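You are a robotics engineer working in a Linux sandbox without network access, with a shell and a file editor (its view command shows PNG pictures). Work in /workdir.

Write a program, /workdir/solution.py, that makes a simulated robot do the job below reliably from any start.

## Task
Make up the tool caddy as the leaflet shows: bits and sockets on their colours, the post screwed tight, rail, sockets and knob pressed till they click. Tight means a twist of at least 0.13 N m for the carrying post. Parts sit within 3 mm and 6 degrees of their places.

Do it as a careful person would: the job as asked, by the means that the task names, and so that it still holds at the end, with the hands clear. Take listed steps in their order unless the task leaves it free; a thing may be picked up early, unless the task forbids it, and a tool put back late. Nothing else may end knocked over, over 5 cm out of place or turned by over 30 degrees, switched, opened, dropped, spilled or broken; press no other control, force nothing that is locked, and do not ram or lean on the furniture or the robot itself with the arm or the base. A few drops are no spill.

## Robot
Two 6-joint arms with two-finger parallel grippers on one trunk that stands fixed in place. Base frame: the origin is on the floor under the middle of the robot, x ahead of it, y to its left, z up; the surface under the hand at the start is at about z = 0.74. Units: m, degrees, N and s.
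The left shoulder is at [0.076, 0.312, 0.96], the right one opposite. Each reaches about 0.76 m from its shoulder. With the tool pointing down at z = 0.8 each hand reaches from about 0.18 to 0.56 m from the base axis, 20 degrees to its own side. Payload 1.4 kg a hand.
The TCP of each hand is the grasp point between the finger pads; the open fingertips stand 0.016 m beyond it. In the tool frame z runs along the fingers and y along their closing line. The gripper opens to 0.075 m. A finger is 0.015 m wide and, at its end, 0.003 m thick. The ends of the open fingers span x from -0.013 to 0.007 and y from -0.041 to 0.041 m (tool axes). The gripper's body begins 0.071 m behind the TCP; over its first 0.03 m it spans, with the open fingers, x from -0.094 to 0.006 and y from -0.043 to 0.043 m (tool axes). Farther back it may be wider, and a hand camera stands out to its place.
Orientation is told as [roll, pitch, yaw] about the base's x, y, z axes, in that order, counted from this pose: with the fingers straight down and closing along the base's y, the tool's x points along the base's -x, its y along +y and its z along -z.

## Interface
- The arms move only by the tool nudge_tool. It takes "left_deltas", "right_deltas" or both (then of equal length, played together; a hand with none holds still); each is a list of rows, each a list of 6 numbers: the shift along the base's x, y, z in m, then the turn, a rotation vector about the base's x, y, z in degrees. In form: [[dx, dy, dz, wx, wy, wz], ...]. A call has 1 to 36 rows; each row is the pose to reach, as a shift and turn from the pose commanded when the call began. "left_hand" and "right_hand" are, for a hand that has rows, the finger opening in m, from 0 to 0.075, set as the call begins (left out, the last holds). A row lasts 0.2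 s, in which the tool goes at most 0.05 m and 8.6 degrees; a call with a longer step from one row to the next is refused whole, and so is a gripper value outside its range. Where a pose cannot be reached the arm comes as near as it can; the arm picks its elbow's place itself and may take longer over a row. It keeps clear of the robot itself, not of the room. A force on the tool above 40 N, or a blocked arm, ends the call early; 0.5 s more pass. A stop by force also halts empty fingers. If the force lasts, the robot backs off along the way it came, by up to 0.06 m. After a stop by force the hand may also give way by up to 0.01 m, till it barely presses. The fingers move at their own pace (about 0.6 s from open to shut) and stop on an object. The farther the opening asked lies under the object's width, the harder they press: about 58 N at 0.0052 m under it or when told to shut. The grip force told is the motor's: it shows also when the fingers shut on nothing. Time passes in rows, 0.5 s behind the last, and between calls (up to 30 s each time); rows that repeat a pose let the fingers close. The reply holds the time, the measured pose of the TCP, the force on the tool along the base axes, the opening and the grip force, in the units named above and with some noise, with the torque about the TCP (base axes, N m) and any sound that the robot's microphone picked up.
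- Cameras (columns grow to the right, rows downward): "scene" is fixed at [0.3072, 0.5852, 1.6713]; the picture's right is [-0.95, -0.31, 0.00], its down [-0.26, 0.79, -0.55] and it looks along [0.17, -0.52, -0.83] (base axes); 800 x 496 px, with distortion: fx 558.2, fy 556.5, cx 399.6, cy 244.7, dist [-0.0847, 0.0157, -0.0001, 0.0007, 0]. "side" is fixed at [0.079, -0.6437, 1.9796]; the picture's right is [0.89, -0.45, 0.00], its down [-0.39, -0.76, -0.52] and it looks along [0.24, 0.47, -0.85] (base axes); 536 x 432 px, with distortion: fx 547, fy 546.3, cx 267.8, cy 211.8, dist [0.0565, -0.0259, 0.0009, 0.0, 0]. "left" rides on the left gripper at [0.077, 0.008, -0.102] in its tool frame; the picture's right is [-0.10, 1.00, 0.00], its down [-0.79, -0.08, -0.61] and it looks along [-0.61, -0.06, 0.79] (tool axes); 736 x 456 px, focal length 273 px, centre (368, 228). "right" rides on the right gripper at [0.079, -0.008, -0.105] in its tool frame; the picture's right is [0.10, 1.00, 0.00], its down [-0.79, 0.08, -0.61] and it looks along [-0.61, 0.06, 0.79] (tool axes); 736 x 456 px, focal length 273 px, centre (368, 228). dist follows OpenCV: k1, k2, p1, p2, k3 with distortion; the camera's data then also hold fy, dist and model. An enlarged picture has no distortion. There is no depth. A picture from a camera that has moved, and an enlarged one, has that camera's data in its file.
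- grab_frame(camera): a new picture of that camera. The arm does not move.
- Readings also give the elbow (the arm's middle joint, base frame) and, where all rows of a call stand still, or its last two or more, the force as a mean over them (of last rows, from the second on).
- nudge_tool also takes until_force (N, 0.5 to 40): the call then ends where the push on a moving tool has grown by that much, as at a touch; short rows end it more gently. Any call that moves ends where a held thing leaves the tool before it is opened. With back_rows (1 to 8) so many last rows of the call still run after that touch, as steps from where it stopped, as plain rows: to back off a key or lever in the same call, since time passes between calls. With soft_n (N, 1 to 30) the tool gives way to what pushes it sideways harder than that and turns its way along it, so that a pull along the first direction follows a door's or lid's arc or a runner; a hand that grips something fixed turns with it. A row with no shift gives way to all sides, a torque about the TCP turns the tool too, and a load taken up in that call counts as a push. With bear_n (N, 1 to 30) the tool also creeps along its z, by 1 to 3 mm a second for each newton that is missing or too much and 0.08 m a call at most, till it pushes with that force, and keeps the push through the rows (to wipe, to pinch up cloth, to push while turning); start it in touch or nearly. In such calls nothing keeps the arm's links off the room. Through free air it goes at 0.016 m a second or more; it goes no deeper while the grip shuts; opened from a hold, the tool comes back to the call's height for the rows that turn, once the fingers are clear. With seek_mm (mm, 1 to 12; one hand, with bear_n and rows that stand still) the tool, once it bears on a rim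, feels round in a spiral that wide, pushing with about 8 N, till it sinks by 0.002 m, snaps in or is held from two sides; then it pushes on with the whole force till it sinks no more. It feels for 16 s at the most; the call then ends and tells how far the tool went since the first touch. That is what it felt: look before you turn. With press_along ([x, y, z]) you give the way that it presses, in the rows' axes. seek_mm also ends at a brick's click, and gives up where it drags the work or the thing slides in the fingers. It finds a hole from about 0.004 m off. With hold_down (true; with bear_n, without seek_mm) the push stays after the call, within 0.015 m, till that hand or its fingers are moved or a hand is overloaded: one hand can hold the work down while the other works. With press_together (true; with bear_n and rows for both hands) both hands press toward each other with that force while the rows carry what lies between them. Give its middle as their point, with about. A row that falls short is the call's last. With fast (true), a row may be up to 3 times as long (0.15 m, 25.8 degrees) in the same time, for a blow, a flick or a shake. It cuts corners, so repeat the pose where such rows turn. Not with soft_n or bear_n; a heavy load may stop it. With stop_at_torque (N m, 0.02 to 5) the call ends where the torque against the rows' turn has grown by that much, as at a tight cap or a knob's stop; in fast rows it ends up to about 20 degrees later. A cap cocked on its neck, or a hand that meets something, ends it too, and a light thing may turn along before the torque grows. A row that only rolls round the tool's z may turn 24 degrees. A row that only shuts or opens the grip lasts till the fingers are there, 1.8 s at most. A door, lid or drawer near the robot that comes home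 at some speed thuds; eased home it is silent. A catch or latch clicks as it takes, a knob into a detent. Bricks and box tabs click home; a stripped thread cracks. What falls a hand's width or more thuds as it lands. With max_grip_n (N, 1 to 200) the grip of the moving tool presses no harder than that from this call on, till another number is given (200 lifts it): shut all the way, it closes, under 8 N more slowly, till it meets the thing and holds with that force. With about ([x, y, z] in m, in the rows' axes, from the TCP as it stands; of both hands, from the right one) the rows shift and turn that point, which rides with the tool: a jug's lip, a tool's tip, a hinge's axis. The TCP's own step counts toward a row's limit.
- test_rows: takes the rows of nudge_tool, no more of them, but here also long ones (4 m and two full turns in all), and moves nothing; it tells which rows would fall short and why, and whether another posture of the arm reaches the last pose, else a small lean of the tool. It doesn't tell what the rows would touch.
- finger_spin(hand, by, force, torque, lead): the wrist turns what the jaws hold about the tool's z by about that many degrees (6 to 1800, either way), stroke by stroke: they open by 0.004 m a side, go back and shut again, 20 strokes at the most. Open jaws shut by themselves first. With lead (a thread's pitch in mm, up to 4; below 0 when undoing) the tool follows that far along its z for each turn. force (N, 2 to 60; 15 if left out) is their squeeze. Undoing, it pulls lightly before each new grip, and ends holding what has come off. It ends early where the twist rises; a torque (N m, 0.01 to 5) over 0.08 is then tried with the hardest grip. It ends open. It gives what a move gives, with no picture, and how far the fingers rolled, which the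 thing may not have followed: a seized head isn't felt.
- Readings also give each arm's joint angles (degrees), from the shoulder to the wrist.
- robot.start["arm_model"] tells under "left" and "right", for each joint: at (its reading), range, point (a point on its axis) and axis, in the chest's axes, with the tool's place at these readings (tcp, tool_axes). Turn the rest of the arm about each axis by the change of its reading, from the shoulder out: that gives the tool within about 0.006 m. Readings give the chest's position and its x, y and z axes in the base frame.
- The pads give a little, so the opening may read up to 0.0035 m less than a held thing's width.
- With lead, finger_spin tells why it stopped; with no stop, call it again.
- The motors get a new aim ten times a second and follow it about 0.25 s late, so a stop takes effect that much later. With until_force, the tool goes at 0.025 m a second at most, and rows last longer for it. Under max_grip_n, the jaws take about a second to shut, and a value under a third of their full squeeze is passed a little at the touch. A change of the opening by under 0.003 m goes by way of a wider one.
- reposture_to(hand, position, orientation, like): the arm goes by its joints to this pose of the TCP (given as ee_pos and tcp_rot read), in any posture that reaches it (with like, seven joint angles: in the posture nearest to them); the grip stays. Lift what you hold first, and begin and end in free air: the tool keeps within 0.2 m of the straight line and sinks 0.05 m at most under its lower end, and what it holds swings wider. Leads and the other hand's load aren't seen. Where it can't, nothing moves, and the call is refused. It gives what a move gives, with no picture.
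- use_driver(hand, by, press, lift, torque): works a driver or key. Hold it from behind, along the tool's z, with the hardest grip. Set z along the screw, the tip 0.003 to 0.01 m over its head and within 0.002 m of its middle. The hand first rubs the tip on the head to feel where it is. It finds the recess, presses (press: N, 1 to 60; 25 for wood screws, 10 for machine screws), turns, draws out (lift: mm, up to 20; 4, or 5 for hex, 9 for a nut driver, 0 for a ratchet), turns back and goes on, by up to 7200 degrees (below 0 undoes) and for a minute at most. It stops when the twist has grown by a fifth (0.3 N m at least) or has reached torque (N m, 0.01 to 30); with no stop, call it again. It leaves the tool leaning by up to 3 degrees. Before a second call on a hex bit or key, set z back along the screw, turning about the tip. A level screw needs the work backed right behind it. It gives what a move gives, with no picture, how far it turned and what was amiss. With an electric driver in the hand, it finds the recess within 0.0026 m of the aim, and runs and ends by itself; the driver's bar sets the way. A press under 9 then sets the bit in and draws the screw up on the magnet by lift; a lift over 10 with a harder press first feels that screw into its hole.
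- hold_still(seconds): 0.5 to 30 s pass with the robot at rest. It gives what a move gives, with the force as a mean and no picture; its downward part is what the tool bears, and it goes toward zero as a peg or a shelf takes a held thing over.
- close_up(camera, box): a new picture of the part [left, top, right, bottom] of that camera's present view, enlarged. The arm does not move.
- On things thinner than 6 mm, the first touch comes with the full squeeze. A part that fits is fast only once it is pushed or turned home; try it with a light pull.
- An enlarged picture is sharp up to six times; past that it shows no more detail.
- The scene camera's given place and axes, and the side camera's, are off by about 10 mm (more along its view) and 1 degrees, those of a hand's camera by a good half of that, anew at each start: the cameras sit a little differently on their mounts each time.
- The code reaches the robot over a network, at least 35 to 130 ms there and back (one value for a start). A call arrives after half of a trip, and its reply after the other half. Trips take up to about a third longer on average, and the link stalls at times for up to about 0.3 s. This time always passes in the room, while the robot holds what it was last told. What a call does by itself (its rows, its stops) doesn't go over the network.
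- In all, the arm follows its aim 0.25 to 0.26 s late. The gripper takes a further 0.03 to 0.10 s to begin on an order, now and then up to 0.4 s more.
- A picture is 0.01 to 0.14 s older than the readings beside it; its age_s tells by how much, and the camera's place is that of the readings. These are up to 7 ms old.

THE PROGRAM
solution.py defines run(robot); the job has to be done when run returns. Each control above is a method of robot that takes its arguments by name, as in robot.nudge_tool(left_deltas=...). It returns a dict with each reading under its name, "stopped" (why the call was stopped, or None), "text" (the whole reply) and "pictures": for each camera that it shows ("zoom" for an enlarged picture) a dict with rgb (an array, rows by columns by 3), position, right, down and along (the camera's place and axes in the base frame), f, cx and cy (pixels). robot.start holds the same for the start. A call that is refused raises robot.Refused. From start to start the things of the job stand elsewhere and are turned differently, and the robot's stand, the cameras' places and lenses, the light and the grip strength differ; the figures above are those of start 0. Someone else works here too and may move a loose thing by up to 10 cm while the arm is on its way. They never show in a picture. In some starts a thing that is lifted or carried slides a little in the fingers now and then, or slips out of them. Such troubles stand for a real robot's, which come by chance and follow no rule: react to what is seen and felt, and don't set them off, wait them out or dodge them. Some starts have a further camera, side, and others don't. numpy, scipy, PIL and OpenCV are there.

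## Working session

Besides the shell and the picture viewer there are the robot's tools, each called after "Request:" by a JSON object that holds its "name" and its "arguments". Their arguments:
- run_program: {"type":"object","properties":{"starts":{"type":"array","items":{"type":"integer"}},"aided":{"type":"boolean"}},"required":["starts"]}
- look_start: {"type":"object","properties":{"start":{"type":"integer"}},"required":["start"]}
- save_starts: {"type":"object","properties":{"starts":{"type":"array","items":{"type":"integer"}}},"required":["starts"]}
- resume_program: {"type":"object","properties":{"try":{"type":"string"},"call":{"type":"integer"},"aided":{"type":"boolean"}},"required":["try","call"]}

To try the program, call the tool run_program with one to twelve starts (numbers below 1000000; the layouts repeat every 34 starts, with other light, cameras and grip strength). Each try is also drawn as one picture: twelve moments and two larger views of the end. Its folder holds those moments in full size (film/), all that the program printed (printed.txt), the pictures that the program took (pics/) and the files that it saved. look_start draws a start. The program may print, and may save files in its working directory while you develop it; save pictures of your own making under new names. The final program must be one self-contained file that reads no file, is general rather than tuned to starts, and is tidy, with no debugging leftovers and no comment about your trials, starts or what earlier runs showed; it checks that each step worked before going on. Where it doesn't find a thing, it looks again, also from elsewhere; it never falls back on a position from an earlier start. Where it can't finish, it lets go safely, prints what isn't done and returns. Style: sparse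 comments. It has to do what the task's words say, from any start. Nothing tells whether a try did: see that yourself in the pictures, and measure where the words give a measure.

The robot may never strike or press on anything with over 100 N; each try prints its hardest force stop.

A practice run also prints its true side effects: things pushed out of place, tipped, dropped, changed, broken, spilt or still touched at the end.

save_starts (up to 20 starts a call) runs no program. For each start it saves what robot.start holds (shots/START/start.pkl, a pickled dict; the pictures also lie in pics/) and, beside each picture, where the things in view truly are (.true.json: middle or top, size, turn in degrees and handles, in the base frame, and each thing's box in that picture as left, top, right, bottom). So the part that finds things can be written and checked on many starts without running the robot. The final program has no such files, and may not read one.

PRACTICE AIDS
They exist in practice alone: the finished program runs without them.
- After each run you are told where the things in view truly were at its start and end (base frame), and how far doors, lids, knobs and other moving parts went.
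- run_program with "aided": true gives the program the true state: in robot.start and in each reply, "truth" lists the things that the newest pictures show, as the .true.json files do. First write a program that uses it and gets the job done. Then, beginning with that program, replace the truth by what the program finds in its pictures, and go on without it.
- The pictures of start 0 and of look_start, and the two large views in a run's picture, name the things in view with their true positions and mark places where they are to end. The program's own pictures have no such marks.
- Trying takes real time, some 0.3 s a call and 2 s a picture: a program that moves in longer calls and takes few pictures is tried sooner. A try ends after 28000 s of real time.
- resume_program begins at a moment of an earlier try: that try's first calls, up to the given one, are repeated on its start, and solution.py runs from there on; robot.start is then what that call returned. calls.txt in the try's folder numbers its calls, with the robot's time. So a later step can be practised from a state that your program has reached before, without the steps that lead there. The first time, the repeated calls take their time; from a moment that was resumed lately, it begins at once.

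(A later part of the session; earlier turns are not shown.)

```bash
cd /workdir && cat src/plan.py
```

```text
import cv2
import numpy as np
from scipy.spatial import ConvexHull
from kin import *
from world import *

MARGINS = (2, 4, 8, 16, 32)
LEANS = (-24, -16, -8, 0, 8, 16, 23, 30, 36, 42, 47)
SKEWS = [(0, 0), (0, -12), (0, 12), (0, -22), (0, 22)] + [(s * skew, r * roll) for skew, roll in ((15, 0), (30, 0), (42, 0), (30, 12), (42, 12), (42, 22))
                    for s in (-1, 1) for r in ((-1, 1) if roll else (0,))]
# Lean, and how far short of the middle the fingers grip, for what is almost out of reach.
FAR = ((44, 11), (49, 11), (54, 11), (54, 14), (57, 14), (60, 14))
LYING = (40, 46, 52, 70, 90, 110, 128, 134, 140, 180, -70, -90, -110)
NO = -1e3


def skin(solids, spacing):
    """Points all over convex solids, about so many mm apart."""
    found = []
    for points in solids:
        for a, b, c in points[ConvexHull(points).simplices]:
            n = int(max(np.linalg.norm(e) for e in (a - b, b - c, c - a)) / (spacing * MM)) + 1
            found += [(i * a + j * b + (n - i - j) * c) / n for i in range(n + 1) for j in range(n + 1 - i)]
    found = np.array(found)
    corners = np.concatenate(solids)
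    found = np.concatenate([corners, found])
    return found[np.unique((found / (spacing * MM)).round(), axis=0, return_index=True)[1]]


TIPS = [skin(finger.solids[:2], 3) for finger in FINGERS]
ROOTS = [skin(finger.solids[2:], 10) for finger in FINGERS]
BODY = np.concatenate([skin(PALM.solids, 18), skin(Shape(camera_solids()).solids, 12)])
MOTOR = skin(Shape(motor_solids()).solids, 20)
SIGHT = np.linspace(0.25, 0.9, 8)[:, None] * (0.077, 0, -0.102)


def apart(pair, opening):
    return np.concatenate([points + (0, side * opening / 2, 0) for points, side in zip(pair, (1, -1))])


class Relief:
    """Heights over the table in mm, widened by several margins."""

    def __init__(self, things, widest=16):
        height = np.zeros((np.diff(AREA, axis=0)[0] / MM).astype(int), np.uint8)
        solids = [put(thing.pose, points) for thing in things for points in thing.shape.solids]
        for points in sorted(solids, key=lambda p: p[:, 2].max()):
            corners = cv2.convexHull(((points[:, 1::-1] - AREA[0, ::-1]) / MM * 8).astype(np.int32))
            cv2.fillConvexPoly(height, corners, int(np.clip((points[:, 2].max() - TABLE) / MM + 0.5, 0, 255)), shift=3)
        self.maps, done = {}, 0.8
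        for margin in MARGINS[:MARGINS.index(widest) + 1]:
            size = 2 * int(round(margin - done)) + 1
            self.maps[margin] = height = cv2.dilate(height, cv2.getStructuringElement(cv2.MORPH_ELLIPSE if margin < 32 else cv2.MORPH_RECT, (size, size)))
            done = margin

    def under(self, points, margin):
        height = self.maps[margin]
        i, j = (np.clip((points[..., k] - AREA[0, k]) / MM + 0.5, 0, height.shape[k] - 1).astype(np.int32) for k in (0, 1))
        return height[i, j]

    def gaps(self, poses, points, *margins):
        """For each margin and pose, how far (mm) the lowest of the points stays over the relief."""
        gaps = []
        for some in np.array_split(poses, len(poses) // 200 + 1):
            placed = put(some, points)
            gaps.append([((placed[..., 2] - TABLE) / MM - self.under(placed, margin)).min(-1) for margin in margins])
        return np.concatenate(gaps, 1)


def rate(arm, poses, openings, relief):
    """How good each pose of the hand is, for reach and for clearance."""
    shape, poses, openings = poses.shape[:-2], poses.reshape(-1, 4, 4), np.broadcast_to(openings, poses.shape[:-2]).ravel()
    merit, k = np.full(len(poses), NO), np.flatnonzero(poses[:, 2, 2] < -0.45)
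    room = np.minimum(arm.room(poses[k]), arm.room(raised(poses[k], 0.06)))
    k, room = k[room > 0.03], room[room > 0.03]
    tilt = np.arccos(np.minimum(-poses[k, 2, 2], 1))
    merit[k] = -2.2 * tilt ** 2 - 4 * np.maximum(0.3 - room, 0) - 0.05 * abs(arm.joints(poses[k])[:, 5])
    for pose in arm.shunned:
        merit[k] -= 1.5 * (np.linalg.norm(poses[k, :2, 3] - pose[:2, 3], axis=1) < 0.02) * ((poses[k, :3, :3] * pose[:3, :3]).sum((1, 2)) > 2.9)
    for opening in np.unique(openings[k]):
        j = k[openings[k] == opening]
        tight, fair, wide = (gap > 0.8 for gap in relief.gaps(poses[j], apart(TIPS, opening), 2, 4, 8))
        merit[j] += np.where(tight, -1.2 * ~fair - 0.4 * ~wide, NO)
        j = j[tight]
        near, far = relief.gaps(poses[j], np.concatenate([apart(ROOTS, opening), BODY]), 8, 16)
        near = np.minimum(near, relief.gaps(arm.motor(poses[j]), MOTOR, 16)[0])
        merit[j] += np.where(near > 1.5, -2 * (near < 4) - 0.8 * (far < 12) - 2.5 * (relief.gaps(poses[j], SIGHT, 8)[0] < -18), NO)
    return np.maximum(merit, NO).reshape(shape)


class Holds:
    """The ways to hold a thing: poses of the hand in the thing's frame, each in several turns about its z."""

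    def __init__(self, thing):
        x0, _, z0, _, width0 = thing.grips[0]
        ways = [(*grip, lean, 0) for grip in thing.grips for lean in LEANS]
        if not thing.upright and not thing.turns:
            waist = thing.shape.middle[2] / MM + 2 + 8 * (thing.name == 'post')
            ways += [(0, 0, waist, 0, width0, lean, back) for lean in LYING for back in (3, 7, 11, 13.5, 16)]
        else:
            ways += [(x, y, min(z0 + 4, thing.brim) - drop, heading, width, lean, back) for x, y, z, heading, width in thing.grips
                     if z == z0 and thing.name not in ('base', 'tray') for drop in (0, 3.5, 7) for lean, back in FAR]
        x, y, z, heading, width, lean, back = np.array(ways).T
        self.poses = frame(aim(np.radians(heading), np.radians(lean)), np.c_[x, y, z] * MM) @ frame(None, back[:, None] * (0, 0, -MM))
        self.widths, self.makeshift = width * MM, back > 0
        self.costs = abs(x - x0) / 40 + back / 8 + 0.6 * (np.maximum(z - z0, 0) / 8) ** 1.5
        if thing.name == 'rail':
            self.costs += 1.5 * (width < width0 / 2) + 4 * (abs(x) > 20) + 4 * (abs(x) > 30)
        if not thing.turns:
            self.costs += np.clip(-lean, 0, 24) / 16
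        self.spins = frame(rot(2, np.arange(thing.turns or 36) * 2 * np.pi / (thing.turns or 36)))

    def at(self, pose):
        return pose @ self.spins @ self.poses[:, None]

    def rate(self, arms, pose, play, relief):
        """Merits by arm, hold and turn, with the fingers this much wider than the thing."""
        return np.array([rate(arm, self.at(pose), self.widths[:, None] + play, relief) for arm in arms])


def footprint(thing):
    return skin(thing.shape.solids, 8)


def resting_places(world, thing, arms, relief, towards, keep_off=None):
    """Free, level places to put a thing down, handy for one arm or both."""
    xy = cells(0.02).reshape(-1, 2)
    reach = np.array([np.hypot(xy[:, 0] - 0.06, xy[:, 1] - ARM_Y[arm.hand]) for arm in arms])
    good = (xy[:, 0] > 0.235) & (abs(xy[:, 1]) < 0.5) & (reach.min(0) < 0.5) & world.table[::5, ::5].ravel()
    xy, reach = xy[good], reach[:, good]
    places = np.c_[xy, world.floor(np.c_[xy, np.full(len(xy), TABLE)])]
    unhandy = np.maximum(abs(reach - 0.38) - 0.05, 0) * 10
    detour = np.linalg.norm(xy - towards[:2], axis=1) + np.linalg.norm(xy - thing.middle[:2], axis=1)
    crowding = 0.01 * np.minimum(cv2.blur(relief.maps[16], (90, 90))[::20, ::20].ravel()[good], 30)
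    points, found = footprint(thing), []
    rests = list(thing.rests(not thing.upright and not thing.turns))[:2]
    for rest in np.concatenate([r[::max(len(r) * max(thing.turns, 1) // 12, 1)] for r in rests]):
        poses = frame(None, places - put(rest, thing.shape.middle) * (1, 1, 0)) @ rest
        spots = put(poses, points)
        free = (relief.under(spots, 16) == ((places[:, 2:] - TABLE) / MM).round()).all(1) & (places[:, 2] < TABLE + 0.01)
        free &= spots[..., 0].min(1) > 0.2
        if keep_off is not None:
            free &= (keep_off.under(spots, 16) == 0).all(1)
        for cost in (*unhandy, unhandy.max(0)):
            cost = np.where(free, cost + detour + crowding, np.inf)
            for _ in range(1 if thing.turns or len(rests) > 1 else 3):
                if np.isfinite(cost.min()):
                    found.append(poses[cost.argmin()])
                    cost[np.linalg.norm(xy - xy[cost.argmin()], axis=1) < 0.08] = np.inf
    return found


class Step:
    """One arm takes a thing with the hand at `grasp` and sets it at `target`, holding it as `hold`."""

    def __init__(self, merit, arm, grasp, opening, hold, width, target, final):
        self.merit, self.arm, self.grasp, self.opening = merit, arm, grasp, opening
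        self.hold, self.width, self.target, self.final = hold, width, target, final


def pick_options(thing, holds, arms, relief, bare, rough):
    """By arm and hold: the best merit, the hand's pose and its opening. A rough pick turns a bar as the fingers shut."""
    poses, openings, costs = [holds.at(thing.pose)], [holds.widths + 0.016], [0]
    for skew, roll in np.radians(SKEWS[1:]) if rough else [(0, 0)]:
        turned = poses[0].copy()
        turned[..., :3, :3] = rot(2, skew) @ turned[..., :3, :3] @ rot(0, roll)
        opening = holds.widths + (0.008 if not rough else 0.018 + 0.05 * abs(skew))
        turned[..., 2, 3] += abs(np.sin(roll)) * 0.022
        poses.append(turned), openings.append(np.minimum(opening, 0.075)), costs.append(0.3 + 3 * abs(skew) + 5 * abs(roll))
    poses, openings = np.stack(poses, 1), np.stack(openings, 1)
    merit = np.array([rate(arm, poses, openings[..., None], relief) for arm in arms]) - np.array(costs)[:, None]
    k, own = np.nonzero(merit.max(0) > NO / 2), Relief([thing], 2)
    for width in np.unique(holds.widths[k[0]]):
        j = tuple(index[holds.widths[k[0]] == width] for index in k)
        swept = np.concatenate([apart(TIPS, width + more) for more in (0, 0.009, 0.018)[:2 + rough]])
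        bite = -np.max([own.gaps(poses[j], finger + (0, side * width / 2, 0), 2)[0] for finger, side in zip(TIPS, (1, -1))], 0)
        merit[(slice(None), *j)] += NO * ((bare.gaps(poses[j], swept, 2)[0] < 0.8) | (rough & (bite < 4)))
    if rough:
        held = poses[k] @ inv(holds.poses[k[0]])
        held = np.array([flat(*pose[:2, 3], thing.pose[2, 3], yaw_of(pose)) for pose in held]).reshape(-1, 4, 4)
        merit[(slice(None), *k)] -= 4 * (bare.gaps(held, footprint(thing), 4)[0] < -3) * (k[1] > 0)
    merit = merit.reshape(len(arms), len(poses), -1)
    best, index = merit.argmax(-1), np.arange(len(poses))
    return merit.max(-1), poses.reshape(len(poses), -1, 4, 4)[index, best], openings[index, best // len(holds.spins)]


def plan_step(world, thing, arms, keep_off=None):
    """The first step on the best way to bring a part to its seat, or with keep_off just out of the way."""
    relief, bare = Relief(world.known()), Relief(world.known(thing))
    holds, seat = Holds(thing), world.base.pose @ thing.seat
    starts = [pick_options(thing, holds, arms, relief, bare, False)]
    ends = holds.rate(arms, seat, 0.005, bare) - (holds.costs + 5 * holds.makeshift)[:, None] if keep_off is None else None

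    def step(merit, start, place, pose, final):
        total = start[0] + place.max(-1)
        a, h = np.unravel_index(total.argmax(), total.shape)
        target = pose @ holds.spins[place[a, h].argmax()]
        return Step(merit + total[a, h], arms[a], start[1][a, h], start[2][a, h], holds.poses[h], holds.widths[h], target, final)

    steps = [step(0, starts[0], ends, seat, True)] if keep_off is None else []
    if not steps or steps[0].merit < -3.5:
        if thing.turns and starts[0][0].max() < -2.5:
            starts.append(pick_options(thing, holds, arms, relief, bare, True))
        places = resting_places(world, thing, arms, bare, seat[:3, 3], keep_off)
        merits = np.array([holds.rate(arms, pose, 0.016, bare) - holds.costs[:, None] for pose in places])
        worth = np.zeros(len(places))
        if keep_off is None and places:
            best = merits.max(-1)
            worth = (best + ends.max(-1)).max((1, 2))
            for _ in range(2):
                onward = (best + worth[:, None, None]).max(0) - 2.5
                worth = np.maximum(worth, (best + onward).max((1, 2)))
        steps += [step(w - 2.5 - 3 * (thing in world.bits), start, merit, pose, False) for start in starts for w, merit, pose in zip(worth, merits, places)]
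    best = max(steps, key=lambda s: s.merit, default=None)
    return best if best and best.merit > NO / 2 else None


def plan_place(world, arm, to_seat):
    """Where the thing in the hand can go: to its seat if that is asked, else to a free place, if need be on a slant."""
    thing, hold, width = arm.grasp.thing, arm.grasp.hold, arm.grasp.width
    relief, spins = Relief(world.known()), Holds(thing).spins
    seat = world.base.pose @ thing.seat
    places = np.array(resting_places(world, thing, [arm], relief, seat[:3, 3]) + [thing.origin])
    for final, slant in [(True, 0)] * to_seat + [(False, slant) for slant in (0, 20, -20, 40, -40, 65, -65, 90, -90)]:
        tilt = rot(1, np.radians(slant))
        targets = (seat if final else places[:, None]) @ spins @ frame(tilt, (0, 0, -(thing.shape.ends @ tilt[2]).min()))
        targets = targets.reshape(-1, 4, 4)
        merit = rate(arm, targets @ hold, width + (0.005 if final else 0.016), relief)
        if merit.max() > NO / 2:
            return Step(merit.max(), arm, None, None, hold, width, targets[merit.argmax()], final)
    return None


def turning_room(world, arms):
    """By arm and turn: how far from its limits the arm stays while it screws the post in."""
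    poses = Holds(world.post).at(world.base.pose @ world.post.seat)[LEANS.index(0)]
    poses = [poses @ frame(rot(2, a)) for a in np.radians((-50, -25, 0, 25, 50))] + [raised(poses, 0.06)]
    return np.array([arm.room(np.array(poses)).min(0) for arm in arms])


def plan_screw(world, arms):
    """A grip on the post from straight above, from which the wrist can turn well both ways."""
    holds, k, room = Holds(world.post), LEANS.index(0), turning_room(world, arms)
    poses, width = holds.at(world.base.pose @ world.post.seat)[k], holds.widths[k]
    merit = np.array([rate(arm, poses, width + 0.016, Relief(world.known())) for arm in arms]) - 4 * np.maximum(0.3 - room, 0) + NO * (room < 0.03)
    a, spin = np.unravel_index(merit.argmax(), merit.shape)
    return Step(merit.max(), arms[a], poses[spin], width + 0.016, holds.poses[k], width, None, True) if merit.max() > NO / 2 else None


def plan_drag(world, arms):
    """Where to draw the base so that all its seats are in easy reach: (step, parts in the way)."""
    base = world.base
    shifts = np.array([(x, y, 0) for x in np.arange(-0.22, 0.06, 0.01) for y in np.arange(-0.12, 0.125, 0.01)]).round(3)
    poses = frame(None, shifts) @ base.pose

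    def reach(points):
        return np.array([np.hypot(points[..., 0] - 0.06, points[..., 1] - ARM_Y[arm.hand]) for arm in arms])

    stud = reach(put(poses, world.post.seat[None, :3, 3])[:, 0]).min(0)
    moved, fine = shifts.any(1), world.post.fast or turning_room(world, arms).max() > 0.08
    cost = (100 * np.maximum(stud - 0.452, 0) + 8 * (stud > 0.458)) * moved + 2 * moved + 6 * np.linalg.norm(shifts, axis=1)
    cost[~moved] = 0 if fine else 100 * np.maximum(stud[~moved] - 0.452, 0) + 8
    for part in world.parts:
        far = reach(put(poses, part.seat[None, :3, 3])[:, 0])
        if part in world.bits and part.pose is not None:
            far = np.maximum(far, reach(part.middle)[:, None])
        cost += 60 * np.maximum(far.min(0) - 0.56, 0) ** 2 / 0.1
    rim = skin([np.array([(x, y, z) for x in (-0.125, 0.125) for y in (-0.098, 0.098) for z in (0, MM)])], 8)
    cost += 100 * (put(poses, rim)[..., 0].min(1) < 0.215)
    fixed, whole = Relief(world.known(base, *world.parts)), Relief(world.known(base))
    holds, options = Holds(base), []
    first = holds.rate(arms, base.pose, 0.012, Relief(world.known())).max(-1)
    loose = [part for part in world.known() if part in world.parts and not part.fitted]
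    local = [put(inv(base.pose), put(part.pose, footprint(part)))[:, :2] for part in loose]
    for k in np.argsort(cost)[:150]:
        if not moved[k]:
            options.append((cost[k], k, []))
            continue
        swept = put(between(base.pose, poses[k], 12), rim)
        if fixed.under(swept, 2).any():
            continue
        cost[k] += 3 * fixed.under(swept, 8).any(1).mean()
        way = put(inv(base.pose), poses[k, :3, 3])[:2] * np.linspace(0, 1, 12)[:, None, None]
        near = [(abs(p - way) - (0.125, 0.098)).max(-1).min(1) for p in local]
        blocking = [part for part, gap in zip(loose, near) if gap.min() < min(0.012, gap[0] - 0.002)]
        options.append((cost[k] + 1.5 * len(blocking), k, blocking))
    for _, k, blocking in sorted(options, key=lambda o: o[0])[:10]:
        if not moved[k]:
            return None, []
        total = first + np.array([np.where(arm.room(holds.at(poses[k])[:, 0]) > 0.05, 0, NO) for arm in arms])
        total -= 8 * abs(np.cross(put(base.pose, holds.poses[:, :3, 3]) - base.pose[:3, 3], shifts[k])[:, 2]) / np.linalg.norm(shifts[k])
        a, h = np.unravel_index(total.argmax(), total.shape)
        if total[a, h] > NO / 2:
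            return Step(total[a, h], arms[a], base.pose @ holds.poses[h], holds.widths[h] + 0.012, holds.poses[h], holds.widths[h],
                        poses[k], False), blocking
    return None, []


def plan_tray(world, part, arms):
    """Draw a tray a little nearer, if the part lies so close behind it that no finger fits between."""
    for tray in (tray for tray in world.trays if tray.pose is not None):
        x, y, _ = put(inv(tray.pose), put(part.pose, footprint(part))).T
        target, holds = tray.pose @ frame(None, (-0.037, 0, 0)), Holds(tray)
        riders = [thing for thing in world.known() if (abs(put(inv(tray.pose), thing.middle)[:2]) < 0.12).all()]
        if 0.124 < x.min() < 0.16 and abs(y).min() < 0.1 and not Relief(world.known(*riders)).under(put(target, footprint(tray)), 2).any():
            merit = holds.rate(arms, tray.pose, 0.018, Relief(world.known()))[..., 0]
            a, h = np.unravel_index(merit.argmax(), merit.shape)
            if merit.max() > NO / 2:
                return tray, Step(merit.max(), arms[a], tray.pose @ holds.poses[h], 0.023, holds.poses[h], holds.widths[h], target, False)
    return None
```

```bash
cd /workdir && cat src/job.py
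```

```text
import numpy as np
from kin import *
from arm import *
from calib import *
from plan import *
from debug import *

WIDE = (108, 0, 628, 322)
# Stations of a hand: bearing (outwards from straight ahead), reach, height and lean.
SURVEY = np.array([(25, 0.27, 0.97, 12), (-20, 0.27, 0.97, 14), (-55, 0.32, 0.97, 14),
                   (-45, 0.45, 0.97, 22), (-12, 0.43, 0.97, 22), (20, 0.43, 0.97, 22)])
VARIANTS = np.array([(0, 0, 0, 0), (14, 0.02, -0.02, 4), (6, -0.04, -0.03, -6)])
PARK = (35, 0.25, 0.96, 0)
HAND = np.concatenate([apart(TIPS, 0.02)[::6], apart(TIPS, 0.06)[::6], apart(ROOTS, 0.05), BODY])
TIGHT = 0.24


class Stuck(Exception):
    """The job cannot go on."""


def station(arm, bearing, reach, z, lean):
    bearing = np.radians(bearing) * np.sign(ARM_Y[arm.hand])
    return frame(aim(bearing, np.radians(lean)), (0.06 + reach * np.cos(bearing), ARM_Y[arm.hand] + reach * np.sin(bearing), z))


def levelled(pose, z=None):
    return flat(*pose[:2, 3], pose[2, 3] if z is None else z, yaw_of(pose))


class Grasp:
    """A part in the fingers; hold is the hand's pose in the part's frame."""

    def __init__(self, part, arm, step):
        hold = inv(part.pose) @ arm.pose
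        spin = np.arctan2(hold[1, 1], hold[0, 1]) - np.arctan2(step.hold[1, 1], step.hold[0, 1])
        if part.turns:
            spin = np.round(spin * part.turns / (2 * np.pi)) * 2 * np.pi / part.turns
        hold = frame(rot(2, -spin)) @ hold
        # The fingers square the part up and centre it as they shut.
        closing = step.hold[:3, 1]
        for _ in range(3):
            hold[:3, :3] = turn(np.cross(hold[:3, 1], closing)) @ hold[:3, :3]
        hold[:3, 3] -= closing * ((hold[:3, 3] - step.hold[:3, 3]) @ closing)
        self.thing, self.hold, self.width, self.opening = part, hold, step.width, arm.opening
        self.middle, self.failures, self.excess = step.hold[:3, 3], 0, 0
        part.held, part.handled, part.origin, part.refuted = True, True, part.pose, []

    def lost(self, tool):
        self.thing.lose(tool @ inv(self.hold))


class Approach:
    """Moves the held part about a place. Strokes are x, y, z in mm, turns in degrees and forces, in that place's axes."""

    def __init__(self, arm, goal, start):
        self.arm, self.hold, self.clicks = arm, arm.grasp.hold, arm.clicks
        self.place = goal @ inv(self.hold)
        self.start_at(start)

    def start_at(self, start):
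        arm, self.shift = self.arm, np.zeros(2)
        free = arm.settle(self.hand(start), near=0.001, tries=3) < 0.006
        self.lead = free * (arm.order - (2 * arm.q + arm.joints(self.hand(start))) / 3)

    def hand(self, stroke):
        return self.place @ twist(np.r_[np.r_[stroke[:2] + self.shift, stroke[2]] * MM, np.radians(stroke[3:6])]) @ self.hold

    @property
    def at(self):
        return (inv(self.place) @ self.arm.pose @ inv(self.hold))[:3, 3] / MM

    @property
    def spot(self):
        return np.clip(self.at[:2], -4, 4)

    @property
    def clicked(self):
        return self.arm.clicks > self.clicks

    def go(self, *strokes, **options):
        strokes = np.array(strokes, float)
        stopped = self.arm.push(np.array([self.hand(s) for s in strokes]), strokes[:, 6:] @ self.place[:3, :3].T, self.lead, **options)
        log('   go', strokes[-1, [0, 1, 2, 8]].round(1), sh(inv(self.place) @ self.arm.pose @ inv(self.hold)), 'CLICK' * self.clicked)  #dbg
        keep('go', stroke=strokes[-1], at=self.at, click=self.clicked)  #dbg
        return stopped

    def land(self, spot, rim, tilt=(0, 0)):
        """Come down lightly on the rim; gives how far from the spot."""
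        self.go(stroke(*spot, rim + 11, tilt), stroke(*spot, rim - 2, tilt), stroke(*spot, rim - 2, tilt, down=1.7))
        if self.at[2] > rim + 6:
            self.arm.grasp.excess = self.at[2] - rim
            self.arm.grasp.failures += 1
            self.lift(self.at[2])
            raise Trouble('it lands too high')
        return self.at[:2] - spot

    def hook_in(self, part):
        """Dip one corner of a bar into its pocket, slide it into the pocket's corner and lay it flat."""
        corners = np.random.default_rng(self.arm.grasp.failures).permutation([(1, 1), (1, -1), (-1, 1), (-1, -1)])
        tilts = np.degrees(corners[:, ::-1] * (-1.4, 2.8) * MM / part.shape.hi[1::-1])
        reachable = np.flatnonzero([self.arm.room(self.hand(stroke(0, 0, part.depth, tilt))) > 0 for tilt in tilts])
        if not len(reachable):
            reachable, tilts = np.arange(4), tilts / 2
        for k in np.resize(reachable, 6):
            corner, (roll, pitch) = corners[k], tilts[k]
            slide, rim, sway = 2.3 * corner, part.depth, np.degrees(MM / part.shape.hi[0])
            off = self.land(corner * (-4.5, -4), rim + 2, (roll, pitch))
            if abs(off).max() < 2.7:
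                self.go(stroke(0, 0, rim - 3, (roll, pitch), slide, 2),
                        *[stroke(0, 0, rim - 4, (roll, 0), slide, 2, yaw) for yaw in (0, sway + 0.5, -sway - 0.5)],
                        stroke(0, 0, 2, (0, 0), slide / 2, 3), stroke(0, 0, 0, down=4))
                if self.at[2] < 3:
                    return True
            self.lift(rim)
            self.shift -= 0.6 * np.clip(off, -3.5, 3.5)
        return False

    def rub_in(self, part):
        """Land on the seat and rub to and fro, a little farther along each time, till the part drops in; then press it home."""
        rim, sway, way = part.depth - 1, 0.9 * (part.turns > 0), 0
        for k in range(4):
            off = self.land((part.bias, 0), part.depth)
            rim, way = np.clip(self.at[2], rim, part.depth + 2.5), -way or -np.copysign(1, off[0])
            wide = min(1.8 + 0.5 * (k // 2 + self.arm.grasp.failures), 3.3)
            for x in part.bias + way * np.arange(7):
                if self.has_dropped(rim) or way * (self.at[0] - part.bias) > wide:
                    break
                self.go(*[stroke(x, side * wide, part.depth - 3, (0, 0), (0, 1.1 * side), 1.8, side * sway) for side in (way, -way)],
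                        stroke(x, 0, part.depth - 3, down=2), speed=0.1)
            if self.has_dropped(rim) and self.press_home(part, rim):
                return True
            self.lift(part.depth)
            self.shift -= 0.5 * off
        return False

    def has_dropped(self, rim):
        if rim - 2.4 < self.at[2] < rim - 1.2:
            self.go(stroke(*self.spot, rim - 6, down=2.2))
        return self.clicked or self.at[2] < rim - 2.4

    def press_home(self, part, rim):
        if part.turns and not part.snaps:
            self.start_at(stroke(0, 0, 3.5))
        spot = self.spot
        for force in (4, 8, 12, 16, 21) if part.snaps else (3, 6):
            stopped = self.go(stroke(*spot, 0, down=force), may_stop=True)
            home = self.clicked and self.at[2] < 2.5 if part.snaps else self.at[2] < part.rest + 1.5
            if home or stopped or self.at[2] > rim - 2.4:
                break
        home = self.at[2] < part.rest + part.play + 2.5 * self.clicked
        if home and part.snaps and not self.clicked and self.arm.grasp.failures < 2:
            self.lift(part.depth)
            raise Trouble('it does not click')
        return home

    def lift(self, rim):
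        self.go(stroke(*self.spot, rim + 11))


def stroke(x, y, z, tilt=(0, 0), slide=(0, 0), down=0, yaw=0):
    return np.array([x, y, z, *tilt, yaw, *slide, -down])


class Job:
    def __init__(self, robot):
        self.robot, self.world = robot, World()
        self.arms = [Arm(robot, hand) for hand in ARM_Y]
        self.out, self.stale, self.tray_moved = None, False, False
        self.tours = self.unheard = self.rolls = 0

    def look(self, arm, points=None, margin=20):
        """A picture from the hand, enlarged round the points if any are given."""
        box = WIDE
        if points is not None:
            seen = put(inv(arm.camera(arm.q)), points)
            uv = seen[:, :2] / np.maximum(seen[:, 2:], 0.03) * arm.lens[0] + arm.lens[1]
            size = 2 * arm.lens[1]
            lo, hi = np.clip(uv.min(0) - margin, 0, size), np.clip(uv.max(0) + margin, 0, size)
            half = size / 2 * np.clip(((hi - lo) / size).max(), 0.25, 1)
            middle = np.clip((lo + hi) / 2, half, size - half)
            box = (*(middle - half), *(middle + half))
        for _ in range(3):
            before = arm.camera(arm.q)
            view = View(self.robot.close_up(camera=arm.hand, box=[int(round(v)) for v in box])['pictures']['zoom'], arm)
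            if np.linalg.norm(small(inv(before) @ view.pose) * (1, 1, 1, 0.2, 0.2, 0.2)) < 0.002:
                break
            log('   still moving')  #dbg
            arm.play(arm.order[None])
        return view

    def travel(self, arm, goal, opening=None):
        """Go up, over and down to a pose, no higher than the way needs."""
        if self.out is not arm:
            self.park()
        self.out, arm.bound_for = arm, goal
        points, here, grasp = HAND, arm.true(arm.order), arm.grasp
        if grasp:
            points = np.concatenate([points, put(inv(grasp.hold), footprint(grasp.thing))])
        relief = Relief(self.world.known(), 32)
        lowest = 0.95 if self.stale else min(here[2, 3], goal[2, 3], 0.98)
        for z in np.arange(lowest, 0.99, 0.015):
            up, down = arm.column(here, z), arm.column(goal, z)[::-1]
            way = arm.true(np.linspace(up[-1], down[0], 25))
            gap = np.minimum(relief.gaps(way, points, 32)[0], relief.gaps(arm.motor(way), MOTOR, 32)[0]).min()
            if gap > 28 and (arm.room(way).min() > 0 or z > 0.88):
                break
        if z > here[2, 3] + 0.003:
            arm.follow(up[1:], 0.7 if grasp else 1.0)
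        arm.follow(down[:1], 1.0 if grasp else 1.8, None if grasp else opening, 1)
        arm.expect(down[0])
        if z > goal[2, 3] + 0.003:
            arm.follow(down[1:], 0.7, rest=1)
            arm.expect(down[-1])

    def park(self):
        if self.out is not None:
            self.travel(self.out, station(self.out, *PARK), 0.0)
            self.out = None

    def views_from(self, arm, poses, points=None):
        views = []
        for pose in poses:
            self.travel(arm, pose, 0.0)
            views.append(self.look(arm, points))
        return views

    def views_round(self, point, radius, count):
        """Pictures of one place from several sides."""
        points = point + radius * np.array([(1, 0, 0), (-1, 0, 0), (0, 1, 0), (0, -1, 0)])
        arm = min(self.arms, key=lambda arm: abs(point[1] - ARM_Y[arm.hand]) - 0.15 * (arm is self.out) + bool(arm.grasp))
        return self.views_from(arm, [arm.true(q) for q in varied_postures(arm, points, count)])

    def tour(self):
        """Pictures of the whole table, from a little elsewhere each time."""
        places = SURVEY + VARIANTS[self.tours % len(VARIANTS)]
        self.tours += 1
        arms = sorted(self.arms, key=lambda arm: arm is not self.out)
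        return [view for arm in arms for view in self.views_from(arm, [station(arm, *place) for place in places])]

    def balance(self, views):
        for arm in self.arms:
            own = [view for view in views if view.arm is arm]
            gains = neutral_gains(own)
            arm.gains = arm.gains * gains
            log('gains', arm.gains)  #dbg
            for view in own:
                view.image = balanced(view.image, gains)

    def spot_base(self, views):
        """Sightings of the base, wherever it is; the best one first."""
        base = self.world.base
        guesses = sorted(((*guess_base(view, base), view) for view in views), key=lambda guess: -guess[0])
        return [seen for merit, pose, view in guesses if merit > 0.4 for seen in sight_base(view, base, pose, [3, 3, 8, 3.5, 3.5, 1.5])]

    def survey(self):
        """Calibrate both arms on the base, and find all things."""
        base = self.world.base
        for arm in self.arms:
            arm.follow([arm.joints(station(arm, *PARK))], 2, 0)
        for _ in range(3):
            views = self.tour()
            self.balance(views)
            sightings = self.spot_base(views)
            if not sightings:
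                continue
            base.pose = calibrate(self.arms, sightings, levelled(sightings[0][0].pose @ sightings[0][1].pose, TABLE))
            for arm in self.arms[::-1]:
                postures = telling_postures(arm, base.pose, 8)
                near = self.views_from(arm, [arm.true(q) for q in postures], put(base.pose, base.shape.corners()))
                views, sightings = views + near, sightings + self.spot_base(near)
            self.park()
            first = sightings
            for spread in ([2, 2, 2, 0.5, 0.5, 0.5], [1, 1, 1, 0.25, 0.25, 0.25], None):
                base.pose = calibrate(self.arms, sightings, base.pose)
                for view in views:
                    view.place()
                log('sightings', [sum(view.arm is arm for view, _ in sightings) for arm in self.arms])  #dbg
                if spread:
                    sightings = [seen for view in views for seen in sight_base(view, base, base.pose, spread)]
            strays = sum(np.linalg.norm(put(view.pose @ seen.pose, DOTS) - put(base.pose, DOTS)) > 0.012 for view, seen in first)
            log('strays', strays, len(first))  #dbg
            if strays < 4 and min(sum(view.arm is arm for view, _ in sightings) for arm in self.arms) >= 6:
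                return self.world.take_stock(views)
            for arm in self.arms:
                arm.errors = SAG.copy()
        raise Stuck('the base is not to be seen clearly')

    def find_base(self, views):
        world, base = self.world, self.world.base
        found = Fit(base.pose)
        for view in world.best_views(base, base.pose, views, 3) + sorted(views, key=lambda view: -guess_base(view, base, [0])[0])[:2]:
            if found.support < 0.85:
                found = max(found, world.fit_base(view), key=lambda f: f.support - 10 / (f.count + 1))
        log('find base %.2f' % found.support, sh(inv(base.pose) @ found.pose))  #dbg
        if found.support < 0.65:
            raise Trouble('the base is not to be seen')
        world.move_base(levelled(found.pose, TABLE))

    def review(self, wanted):
        """Look over the table again, and closely where the wanted parts were last seen."""
        self.stale, views = True, []
        for part in [part for part in wanted if part.last is not None][:2]:
            views += self.views_round(np.r_[part.last[:2, 3], TABLE + 0.015], 0.05 + 0.02 * part.searches, 3)
        views += self.tour()
        self.find_base(views)
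        self.world.take_stock(views)
        self.stale = False

    def sight_caddy(self, view, about):
        """The base's pose as the hand sees it from where it now is."""
        world, was, found = self.world, self.world.base.pose, self.world.fit_base(view, about)
        log('   base %.2f %d' % (found.support, found.count), sh(inv(was) @ found.pose))  #dbg
< truncated lines 314-393 >
...me=part.name, hand=arm.hand, prior=grasp.hold, hold=inv(found.pose) @ view.tool, support=found.support)  #dbg
        hold = inv(found.pose) @ view.tool
        swung = hold[2, :3] @ grasp.hold[2, :3] < 0.99
        if found.support > (0.45 if part.turns else 0.75 if swung else 0.55):
            grasp.hold = hold
        if found.support > 0.75:
            arm.tips_seen.append(arm.tip[1, 3] + put(inv(hold), grasp.middle)[1])
            log('   tip %.1f' % (arm.tips_seen[-1] * 1e3))  #dbg
        view.own.append((part.shape, view.tool @ inv(grasp.hold)))
        return view

    def let_go(self, arm, opening):
        if arm.grasp:
            arm.grasp.thing.held, arm.grasp = False, None
        arm.follow([arm.q], 0.5, may_stop=True)
        arm.grip(opening)
        arm.rise(0.05)

    def hover(self, arm, target, height):
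        """Bring the held part over a place and measure its hold there."""
        hold = arm.grasp.hold
        self.travel(arm, raised(target @ hold, height))
        view = self.see_hold(arm)
        if np.linalg.norm(small(inv(hold) @ arm.grasp.hold) * (1, 1, 1, 0.05, 0.05, 0.05)) > 0.009:
            raise Trouble('it has slid in the fingers')
        return view

    def set_down(self, step):
        """Lower the held part on to a place. Twice the same early touch means that it hangs low in the fingers."""
        arm, grasp = step.arm, step.arm.grasp
        self.hover(arm, step.target, 0.035)
        up = step.target[2, :3]
        approach = Approach(arm, step.target @ grasp.hold, np.r_[(10 + grasp.excess) * up, np.zeros(6)])
        for height in np.arange(grasp.excess - 4, -13, -8):
            approach.go(np.r_[height * up, 0, 0, 0, -up])
            if approach.at @ up < 2.5 or approach.at @ up > height + 10:
                break
        early = approach.at @ up
        if early > 6 and abs(early - grasp.excess) > 7 and grasp.failures < 6:
            grasp.excess, self.stale = early, True
            raise Trouble('it touches too early')
        grasp.thing.pose = frame(None, approach.place[:3, :3] @ approach.at * (MM, MM, 0)) @ step.target
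        self.let_go(arm, grasp.width + 0.016)
        if early > 6 or not grasp.thing.upright:
            grasp.thing.lose(grasp.thing.pose)

    def drag_base(self, step):
        arm, base = step.arm, self.world.base
        self.take(base, step)
        hold = inv(base.pose) @ arm.pose
        try:
            arm.line(step.target @ hold, 0.3)
            for _ in range(2):
                arm.line(frame(None, arm.miss(step.target @ hold)[:3]) @ arm.true(arm.order), 0.2)
        finally:
            self.world.move_base(levelled(arm.pose @ inv(hold), TABLE))
            self.let_go(arm, step.opening)
        arm.rise(0.05)
        self.sight_caddy(self.look(arm), np.zeros(3))

    def drag_tray(self, tray, step):
        self.take(tray, step)
        self.tray_moved = self.stale = True
        try:
            step.arm.line(step.target @ inv(tray.pose) @ step.arm.true(step.arm.order), 0.2)
        finally:
            self.let_go(step.arm, step.opening)

    def line_up(self, step):
        """Measure a held part and its seat in one picture; gives the hand's pose with the part seated."""
        arm, world, part = step.arm, self.world, step.arm.grasp.thing
        spin = inv(world.base.pose @ part.seat) @ step.target
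        view = self.hover(arm, step.target, (part.depth + 17) * MM)
        base, carrier = self.sight_caddy(view, part.seat[:3, 3]), part.carrier
        seat = base @ part.seat
        if carrier:
            spread = [1, 1, 0.5, 0.05, 0.05, 0.4 * carrier.turns]
            found = fit([view], carrier.shape, base @ carrier.seat, spread, world.bodies(carrier, world.base), put(inv(carrier.seat), part.seat[:3, 3]))
            log('   carrier %.2f %d' % (found.support, found.count), sh(inv(base @ carrier.seat) @ found.pose))  #dbg
            if found.support > 0.6 and found.count > 60 and arm.grasp.failures % 3 != 2:
                seat = found.pose @ inv(carrier.seat) @ part.seat
        step.target = world.base.pose @ part.seat @ spin
        goal = seat @ spin @ arm.grasp.hold
        keep('goal', name=part.name, hand=arm.hand, base=base, seat=seat, goal=goal, tool=view.tool)  #dbg
        if arm.room(goal) < -0.02 or np.linalg.norm(arm.miss(goal)[:2]) > 0.02:
            raise Trouble('its seat has shifted')
        return goal

    def tighten(self):
        """One step towards having the post tight; tells whether it is."""
        post = self.world.post
        if not post.fitted:
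            self.bring_to_seat(post)
        elif (step := plan_screw(self.world, self.arms)) is None:
            self.draw_base_near()
        else:
            self.take(post, step)
            try:
                post.fast = self.screw(step.arm, step.hold, step.width + 0.012)
            finally:
                self.let_go(step.arm, step.opening)
            if not post.fast:
                post.lose(post.pose)
        return post.fast

    def screw(self, arm, hold, opening):
        """Turn the post, stroke by stroke, till the twist shows that it is tight."""
        post = levelled(arm.pose @ inv(hold))

        def hand(angles, z):
            return levelled(post, z) @ frame(rot(2, angles)) @ hold

        def limit(way):
            angles = way * np.radians(np.arange(0, 200, 4))
            fine = (arm.room(hand(angles, None)) > 0.06) & (abs(arm.joints(hand(angles, None))[:, 5]) < 1.7)
            return angles[max(fine.argmin() - 1, 0)]

        first, last, angle, turned, free, felt, careful = limit(1), limit(-1), 0.0, 0.0, [0.05], [0], False
        log('   strokes', np.degrees([first, last]))  #dbg
        while turned < np.radians(2200) and first - last > 0.5 and arm.opening > 0.016:
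            if angle - last < 0.04:
                arm.follow([arm.q], 0.5)
                arm.grip(opening)
                z = TABLE + DECK * MM + 0.002
                arm.follow(arm.joints(hand(np.linspace(angle, first, 12), z)), 1.5)
                arm.settle(hand(first, z), near=0.0008)
                arm.grip(0)
                angle = first
            end, z = angle - 0.04 if careful else last, (arm.pose @ inv(hold))[2, 3] - 0.005
            limits = {} if careful else {'stop_at_torque': 0.17}
            stopped = arm.follow(arm.joints(hand(np.linspace(angle, end, 12)[1:], z)), 0.6, rest=2, may_stop=True, **limits)
            if stopped:
                end = angle + wrap(yaw_of(inv(post) @ arm.pose @ inv(hold)) - (angle + end) / 2) + (end - angle) / 2
            turned, angle = turned + max(angle - end, 0.04), end
            felt.append(0 if stopped else arm.torque - np.median(free))
            log('   turn %.0f %.0f' % tuple(np.degrees([turned, angle])), arm.torque, (inv(post) @ arm.pose @ inv(hold))[:3, 3].round(4) * 1e3)  #dbg
            if np.mean(felt[-2:]) > TIGHT:
                return True
            if not stopped and not careful:
                free.append(arm.torque)
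            careful = bool(stopped) or felt[-1] > 0.08
        return False

    def seat(self, step):
        arm, world = step.arm, self.world
        part, width = arm.grasp.thing, arm.grasp.width
        approach = Approach(arm, self.line_up(step), stroke(0, 0, part.depth + 9))
        if not (approach.hook_in if part in (world.level, world.holder) else approach.rub_in)(part):
            raise Trouble('it does not go in')
        part.pose, part.fitted, part.fast = world.base.pose @ part.seat, True, approach.clicked
        self.let_go(arm, width + 0.008)
        view = self.look(arm)
        self.sight_caddy(view, part.seat[:3, 3])
        if not self.looks_seated(part, [view]) and not part.fast:
            self.confirm([part], self.views_round(part.middle, 0.04, 3))

    def looks_seated(self, part, views):
        world = self.world
        seat = world.base.pose @ part.seat
        sure, pose = world.examine(part, seat, views, 2, 1.5)
        log('   seated', part.name, '%.2f' % sure, sh(inv(seat) @ pose))  #dbg
        return sure > 0.3 and world.at_seat(part, pose)

    def confirm(self, parts, views):
        """Mark those of the parts as loose that the views do not show on their seats."""
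        self.find_base(views)
        for part in parts:
            if not self.looks_seated(part, views):
                part.lose(part.pose)

    def bring_to_seat(self, part):
        """One step on a part's way; tells whether it is fitted."""
        if part.fitted:
            return True
        if part.held:
            arm = next(arm for arm in self.arms if arm.grasp)
            step = self.next_place(arm, arm.grasp.failures < 3)
        else:
            step = plan_step(self.world, part, self.arms)
            if step is None:
                return self.make_room(part)
            self.pick(part, step)
        if step.final:
            self.seat(step)
        else:
            self.set_down(step)
        return part.fitted

    def next_place(self, arm, to_seat):
        arm.grasp.failures += 1
        step = plan_place(self.world, arm, to_seat)
        if step is None:
            raise Stuck('there is no place for the ' + arm.grasp.thing.name)
        return step

    def move_aside(self, part, keep_off):
        step = plan_step(self.world, part, self.arms, Relief(keep_off))
        if step:
            self.pick(part, step)
            self.set_down(step)
        return step is not None

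    def make_room(self, part):
        """Clear a part's nearest neighbour away, or else draw a tray or the base nearer."""
        loose = [other for other in self.world.known(part) if other in self.world.parts and not other.fitted]
        points = put(part.pose, footprint(part))
        gaps = [other.shape.distance(put(inv(other.pose), points), 0.2).min() for other in loose]
        keep_off = [Thing('room', [lathe([(0, 90), (9, 90)], 'mixed')]).at(frame(None, part.middle))]
        for k in np.argsort(gaps)[:3]:
            if gaps[k] < 0.06 and self.move_aside(loose[k], keep_off):
                return False
        if not self.tray_moved and (found := plan_tray(self.world, part, self.arms)):
            self.drag_tray(*found)
        elif self.draw_base_near():
            part.lose(part.pose)
        return False

    def draw_base_near(self):
        """One step towards having the base in easy reach; tells whether it is there."""
        world = self.world
        step, blocking = plan_drag(world, self.arms)
        if step is None:
            return True
        log('drag', step.target[:2, 3] - world.base.pose[:2, 3], [part.name for part in blocking])  #dbg
        keep_off = [world.base.at(pose) for pose in between(world.base.pose, step.target, 4)]
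        if not any(self.move_aside(part, keep_off) for part in blocking):
            self.drag_base(step)
        return False

    def press_again(self, part):
        step = plan_step(self.world, part, self.arms)
        if step is None or not step.final:
            return
        arm = step.arm
        try:
            self.take(part, step)
        except Trouble:
            part.lose(part.pose)
            raise
        pose, lead = arm.pose, arm.order - arm.q
        try:
            for force in (5, 10, 14):
                arm.push(pose[None], np.array([(0, 0, -force)]), lead)
        finally:
            self.let_go(arm, step.width + 0.008)

    def secure(self):
        """Press the snapped parts again, the latest first, while fewer clicks hold than there are parts."""
        snapped = [part for part in self.world.parts if part.snaps and part.fitted]

        def missing():
            return len(snapped) - sum(arm.clicks for arm in self.arms) - self.unheard

        for part in snapped[::-1]:
            if missing() > 0:
                log('press again', part.name, missing())  #dbg
                self.press_again(part)
        self.unheard += missing()
        return True

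    def persist(self, thing, attempt):
        """Repeat an attempt till it is done, looking for what has gone astray in between."""
        for arm in self.arms:
            arm.shunned = []
        for _ in range(18):
            wanted = [part for part in self.world.parts if part.pose is None and part.searches < 3]
            busy = [arm for arm in self.arms if arm.grasp and arm.grasp.thing is not thing]
            try:
                if self.stale or wanted:
                    self.review(wanted)
                elif thing.pose is None:
                    raise Stuck(f'the {thing.name} is not to be found')
                elif busy:
                    self.set_down(self.next_place(busy[0], False))
                elif attempt():
                    return checkpoint(self, thing.name)  #dbg
                    return
            except Trouble as trouble:
                print(f'{thing.name}: {trouble}')
                log('TROUBLE', thing.name, trouble)  #dbg
                if self.out:
                    self.out.shunned.append(self.out.bound_for)
        raise Stuck(f'the {thing.name} cannot be put in place')

    def assemble(self):
        world = self.world
        self.persist(world.base, self.draw_base_near)
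        for _ in range(3):
            for part in world.parts:
                if not part.fitted:
                    part.searches = 0
                    self.persist(part, self.tighten if part is world.post else lambda: self.bring_to_seat(part))
                    self.persist(world.base, self.secure)
            self.confirm([part for part in world.parts if not part.fast], self.views_round(world.base.middle, 0.09, 4))
            if all(part.fitted for part in world.parts):
                return

    def withdraw(self):
        """Put down what is held and take the hands away."""
        self.stale = False
        for arm in self.arms:
            for _ in range(7):
                try:
                    if arm.grasp:
                        self.set_down(self.next_place(arm, False))
                except (Trouble, Stuck) as trouble:
                    print(trouble)
        try:
            for arm in self.arms:
                if arm.grasp:
                    self.let_go(arm, arm.grasp.width + 0.016)
            self.park()
        except Trouble as trouble:
            print(trouble)


def run(robot):
    robot = Rec(robot)  #dbg
    job = Job(robot)
    LOG.job = job  #dbg
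    try:
        job.survey()
        checkpoint(job, 'survey')  #dbg
        if MODE == 'survey': return  #dbg
        job.assemble()
    except Exception as reason:
        print('Stopping:', reason)
        import traceback; log('STOP', reason, '' if isinstance(reason, (Stuck, Trouble)) else traceback.format_exc())  #dbg
    job.withdraw()
    undone = [part.name for part in job.world.parts if not (part.fast if part is job.world.post else part.fitted)]
    print('Not done: ' + ', '.join(undone) if undone else 'The caddy is made up.')
```

```bash
cd /workdir && sed -n 312,396p src/job.py
```

```text
        world, was, found = self.world, self.world.base.pose, self.world.fit_base(view, about)
        log('   base %.2f %d' % (found.support, found.count), sh(inv(was) @ found.pose))  #dbg
        if found.support < (0.55 if colour_score([view], world.base.shape, found.pose[None])[0] > 0.25 else 0.68):
            self.stale = True
            raise Trouble('the base is not where it was')
        world.move_base(levelled(found.pose, TABLE))
        if np.linalg.norm(put(was, about) - put(found.pose, about)) > 0.012:
            raise Trouble('the base has shifted')
        return found.pose

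    def sight_part(self, part, view):
        """Correct a part's pose by a close picture, or mark the part as missing."""
        was = part.pose
        sure, pose = self.world.examine(part, was, [view], 3, 0.4)
        for doubts in [(8, 1)] + [(4, 0.4, 5)] * (part in self.world.bits):
            if sure < 0.5:
                rival = self.world.examine(part, was, [view], *doubts)
                sure, pose = rival if rival[0] > sure + 0.05 else (sure, pose)
        log('   sight %.2f' % sure, sh(inv(was) @ pose))  #dbg
        if sure < (0.13 if part is self.world.driver else 0.22) - 0.03 * len(part.refuted):
            part.refuted.append(was)
            part.lose(was)
            raise Trouble('it is not where it was')
        part.pose = pose
        if np.linalg.norm(small(inv(was) @ pose) * (1, 1, 1, 0, 0, 0.06 * bool(part.turns))) > 0.009:
            raise Trouble('it has shifted')

    def take(self, thing, step):
        """Look at a thing from close by and shut the fingers on it."""
        arm, was, point = step.arm, thing.pose, step.grasp[:3, 3]
        arm.tip[1, 3] = np.median(arm.tips_seen)
        log('take', thing.name, arm.hand, '%.1f' % step.merit, 'final' if step.final else 'staging', 'tilt %.0f' % np.degrees(np.arccos(min(1, -step.grasp[2, 2]))), was[:3, 3].round(3))  #dbg
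        self.travel(arm, raised(step.grasp, 0.05), step.opening)
        view = self.look(arm, put(was, thing.shape.corners()), 40)
        keep('take', name=thing.name, hand=arm.hand, pose=was)  #dbg
        if thing is self.world.base or thing.fitted:
            self.sight_caddy(view, put(inv(self.world.base.pose), point) * (1, 1, 0))
        elif thing in self.world.parts:
            self.sight_part(thing, view)
        turned = yaw_of(thing.pose @ inv(was)) if thing.turns or not thing.upright else 0
        grasp = flat(*put(thing.pose @ inv(was), point), turned) @ frame(None, -point) @ step.grasp
        if arm.room(grasp) < -0.02:
            raise Trouble('it is out of reach this way')
        arm.settle(raised(grasp, 0.025), 0.5, 0.0015, 3)
        arm.settle(raised(grasp, 0.012), 0.3, 0.001, 3)
        if arm.settle(grasp, 0.25, 0.001) < 0.0045:
            arm.grip(0)
            log('   grip %.1f of %.1f' % (arm.opening * 1e3, step.width * 1e3), sh(inv(grasp) @ arm.pose))  #dbg
            if (-0.007 if thing is self.world.driver else -0.004) < arm.opening - step.width < 0.0018:
                return
            arm.grip(step.opening)
        self.stale = True
        raise Trouble('the fingers did not get round it')

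    def pick(self, part, step):
        self.take(part, step)
        if part is self.world.driver and step.arm.opening < step.width - 0.002 and self.rolls < 6:
            self.roll_flat(part, step)
            raise Trouble('it lay on a side of its handle')
        step.arm.grasp = Grasp(part, step.arm, step)

    def roll_flat(self, part, step):
        """Turn a gripped part a little about its length, each time the other way, and let it settle."""
        arm, axis = step.arm, frame(part.pose[:3, :3], part.middle)
        self.rolls += 1
        rolls = np.radians([16, 12, 9]) * (-1) ** self.rolls
        goals = raised(axis @ frame(rot(0, rolls)) @ inv(axis) @ arm.pose, 0.007)
        clear = rate(arm, goals, step.opening, Relief(self.world.known(part))) > NO / 2
        try:
            if clear.any():
                arm.rise(0.008, 0.3)
                arm.settle(goals[clear.argmax()], near=0.001, tries=3)
        finally:
            self.let_go(arm, step.opening)

    def see_hold(self, arm):
        """Measure how the part lies in the fingers; gives the view, with the part as one of the hand's own bodies."""
        view, grasp = self.look(arm), arm.grasp
        part = grasp.thing
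        found = self.world.fit_held(view, part, grasp.hold)
        log('   held %.2f %d' % (found.support, found.count), sh(grasp.hold @ inv(view.tool) @ found.pose))  #dbg
        keep('held', name=part.name, hand=arm.hand, prior=grasp.hold, hold=inv(found.pose) @ view.tool, support=found.support)  #dbg
        hold = inv(found.pose) @ view.tool
        swung = hold[2, :3] @ grasp.hold[2, :3] < 0.99
        if found.support > (0.45 if part.turns else 0.75 if swung else 0.55):
```

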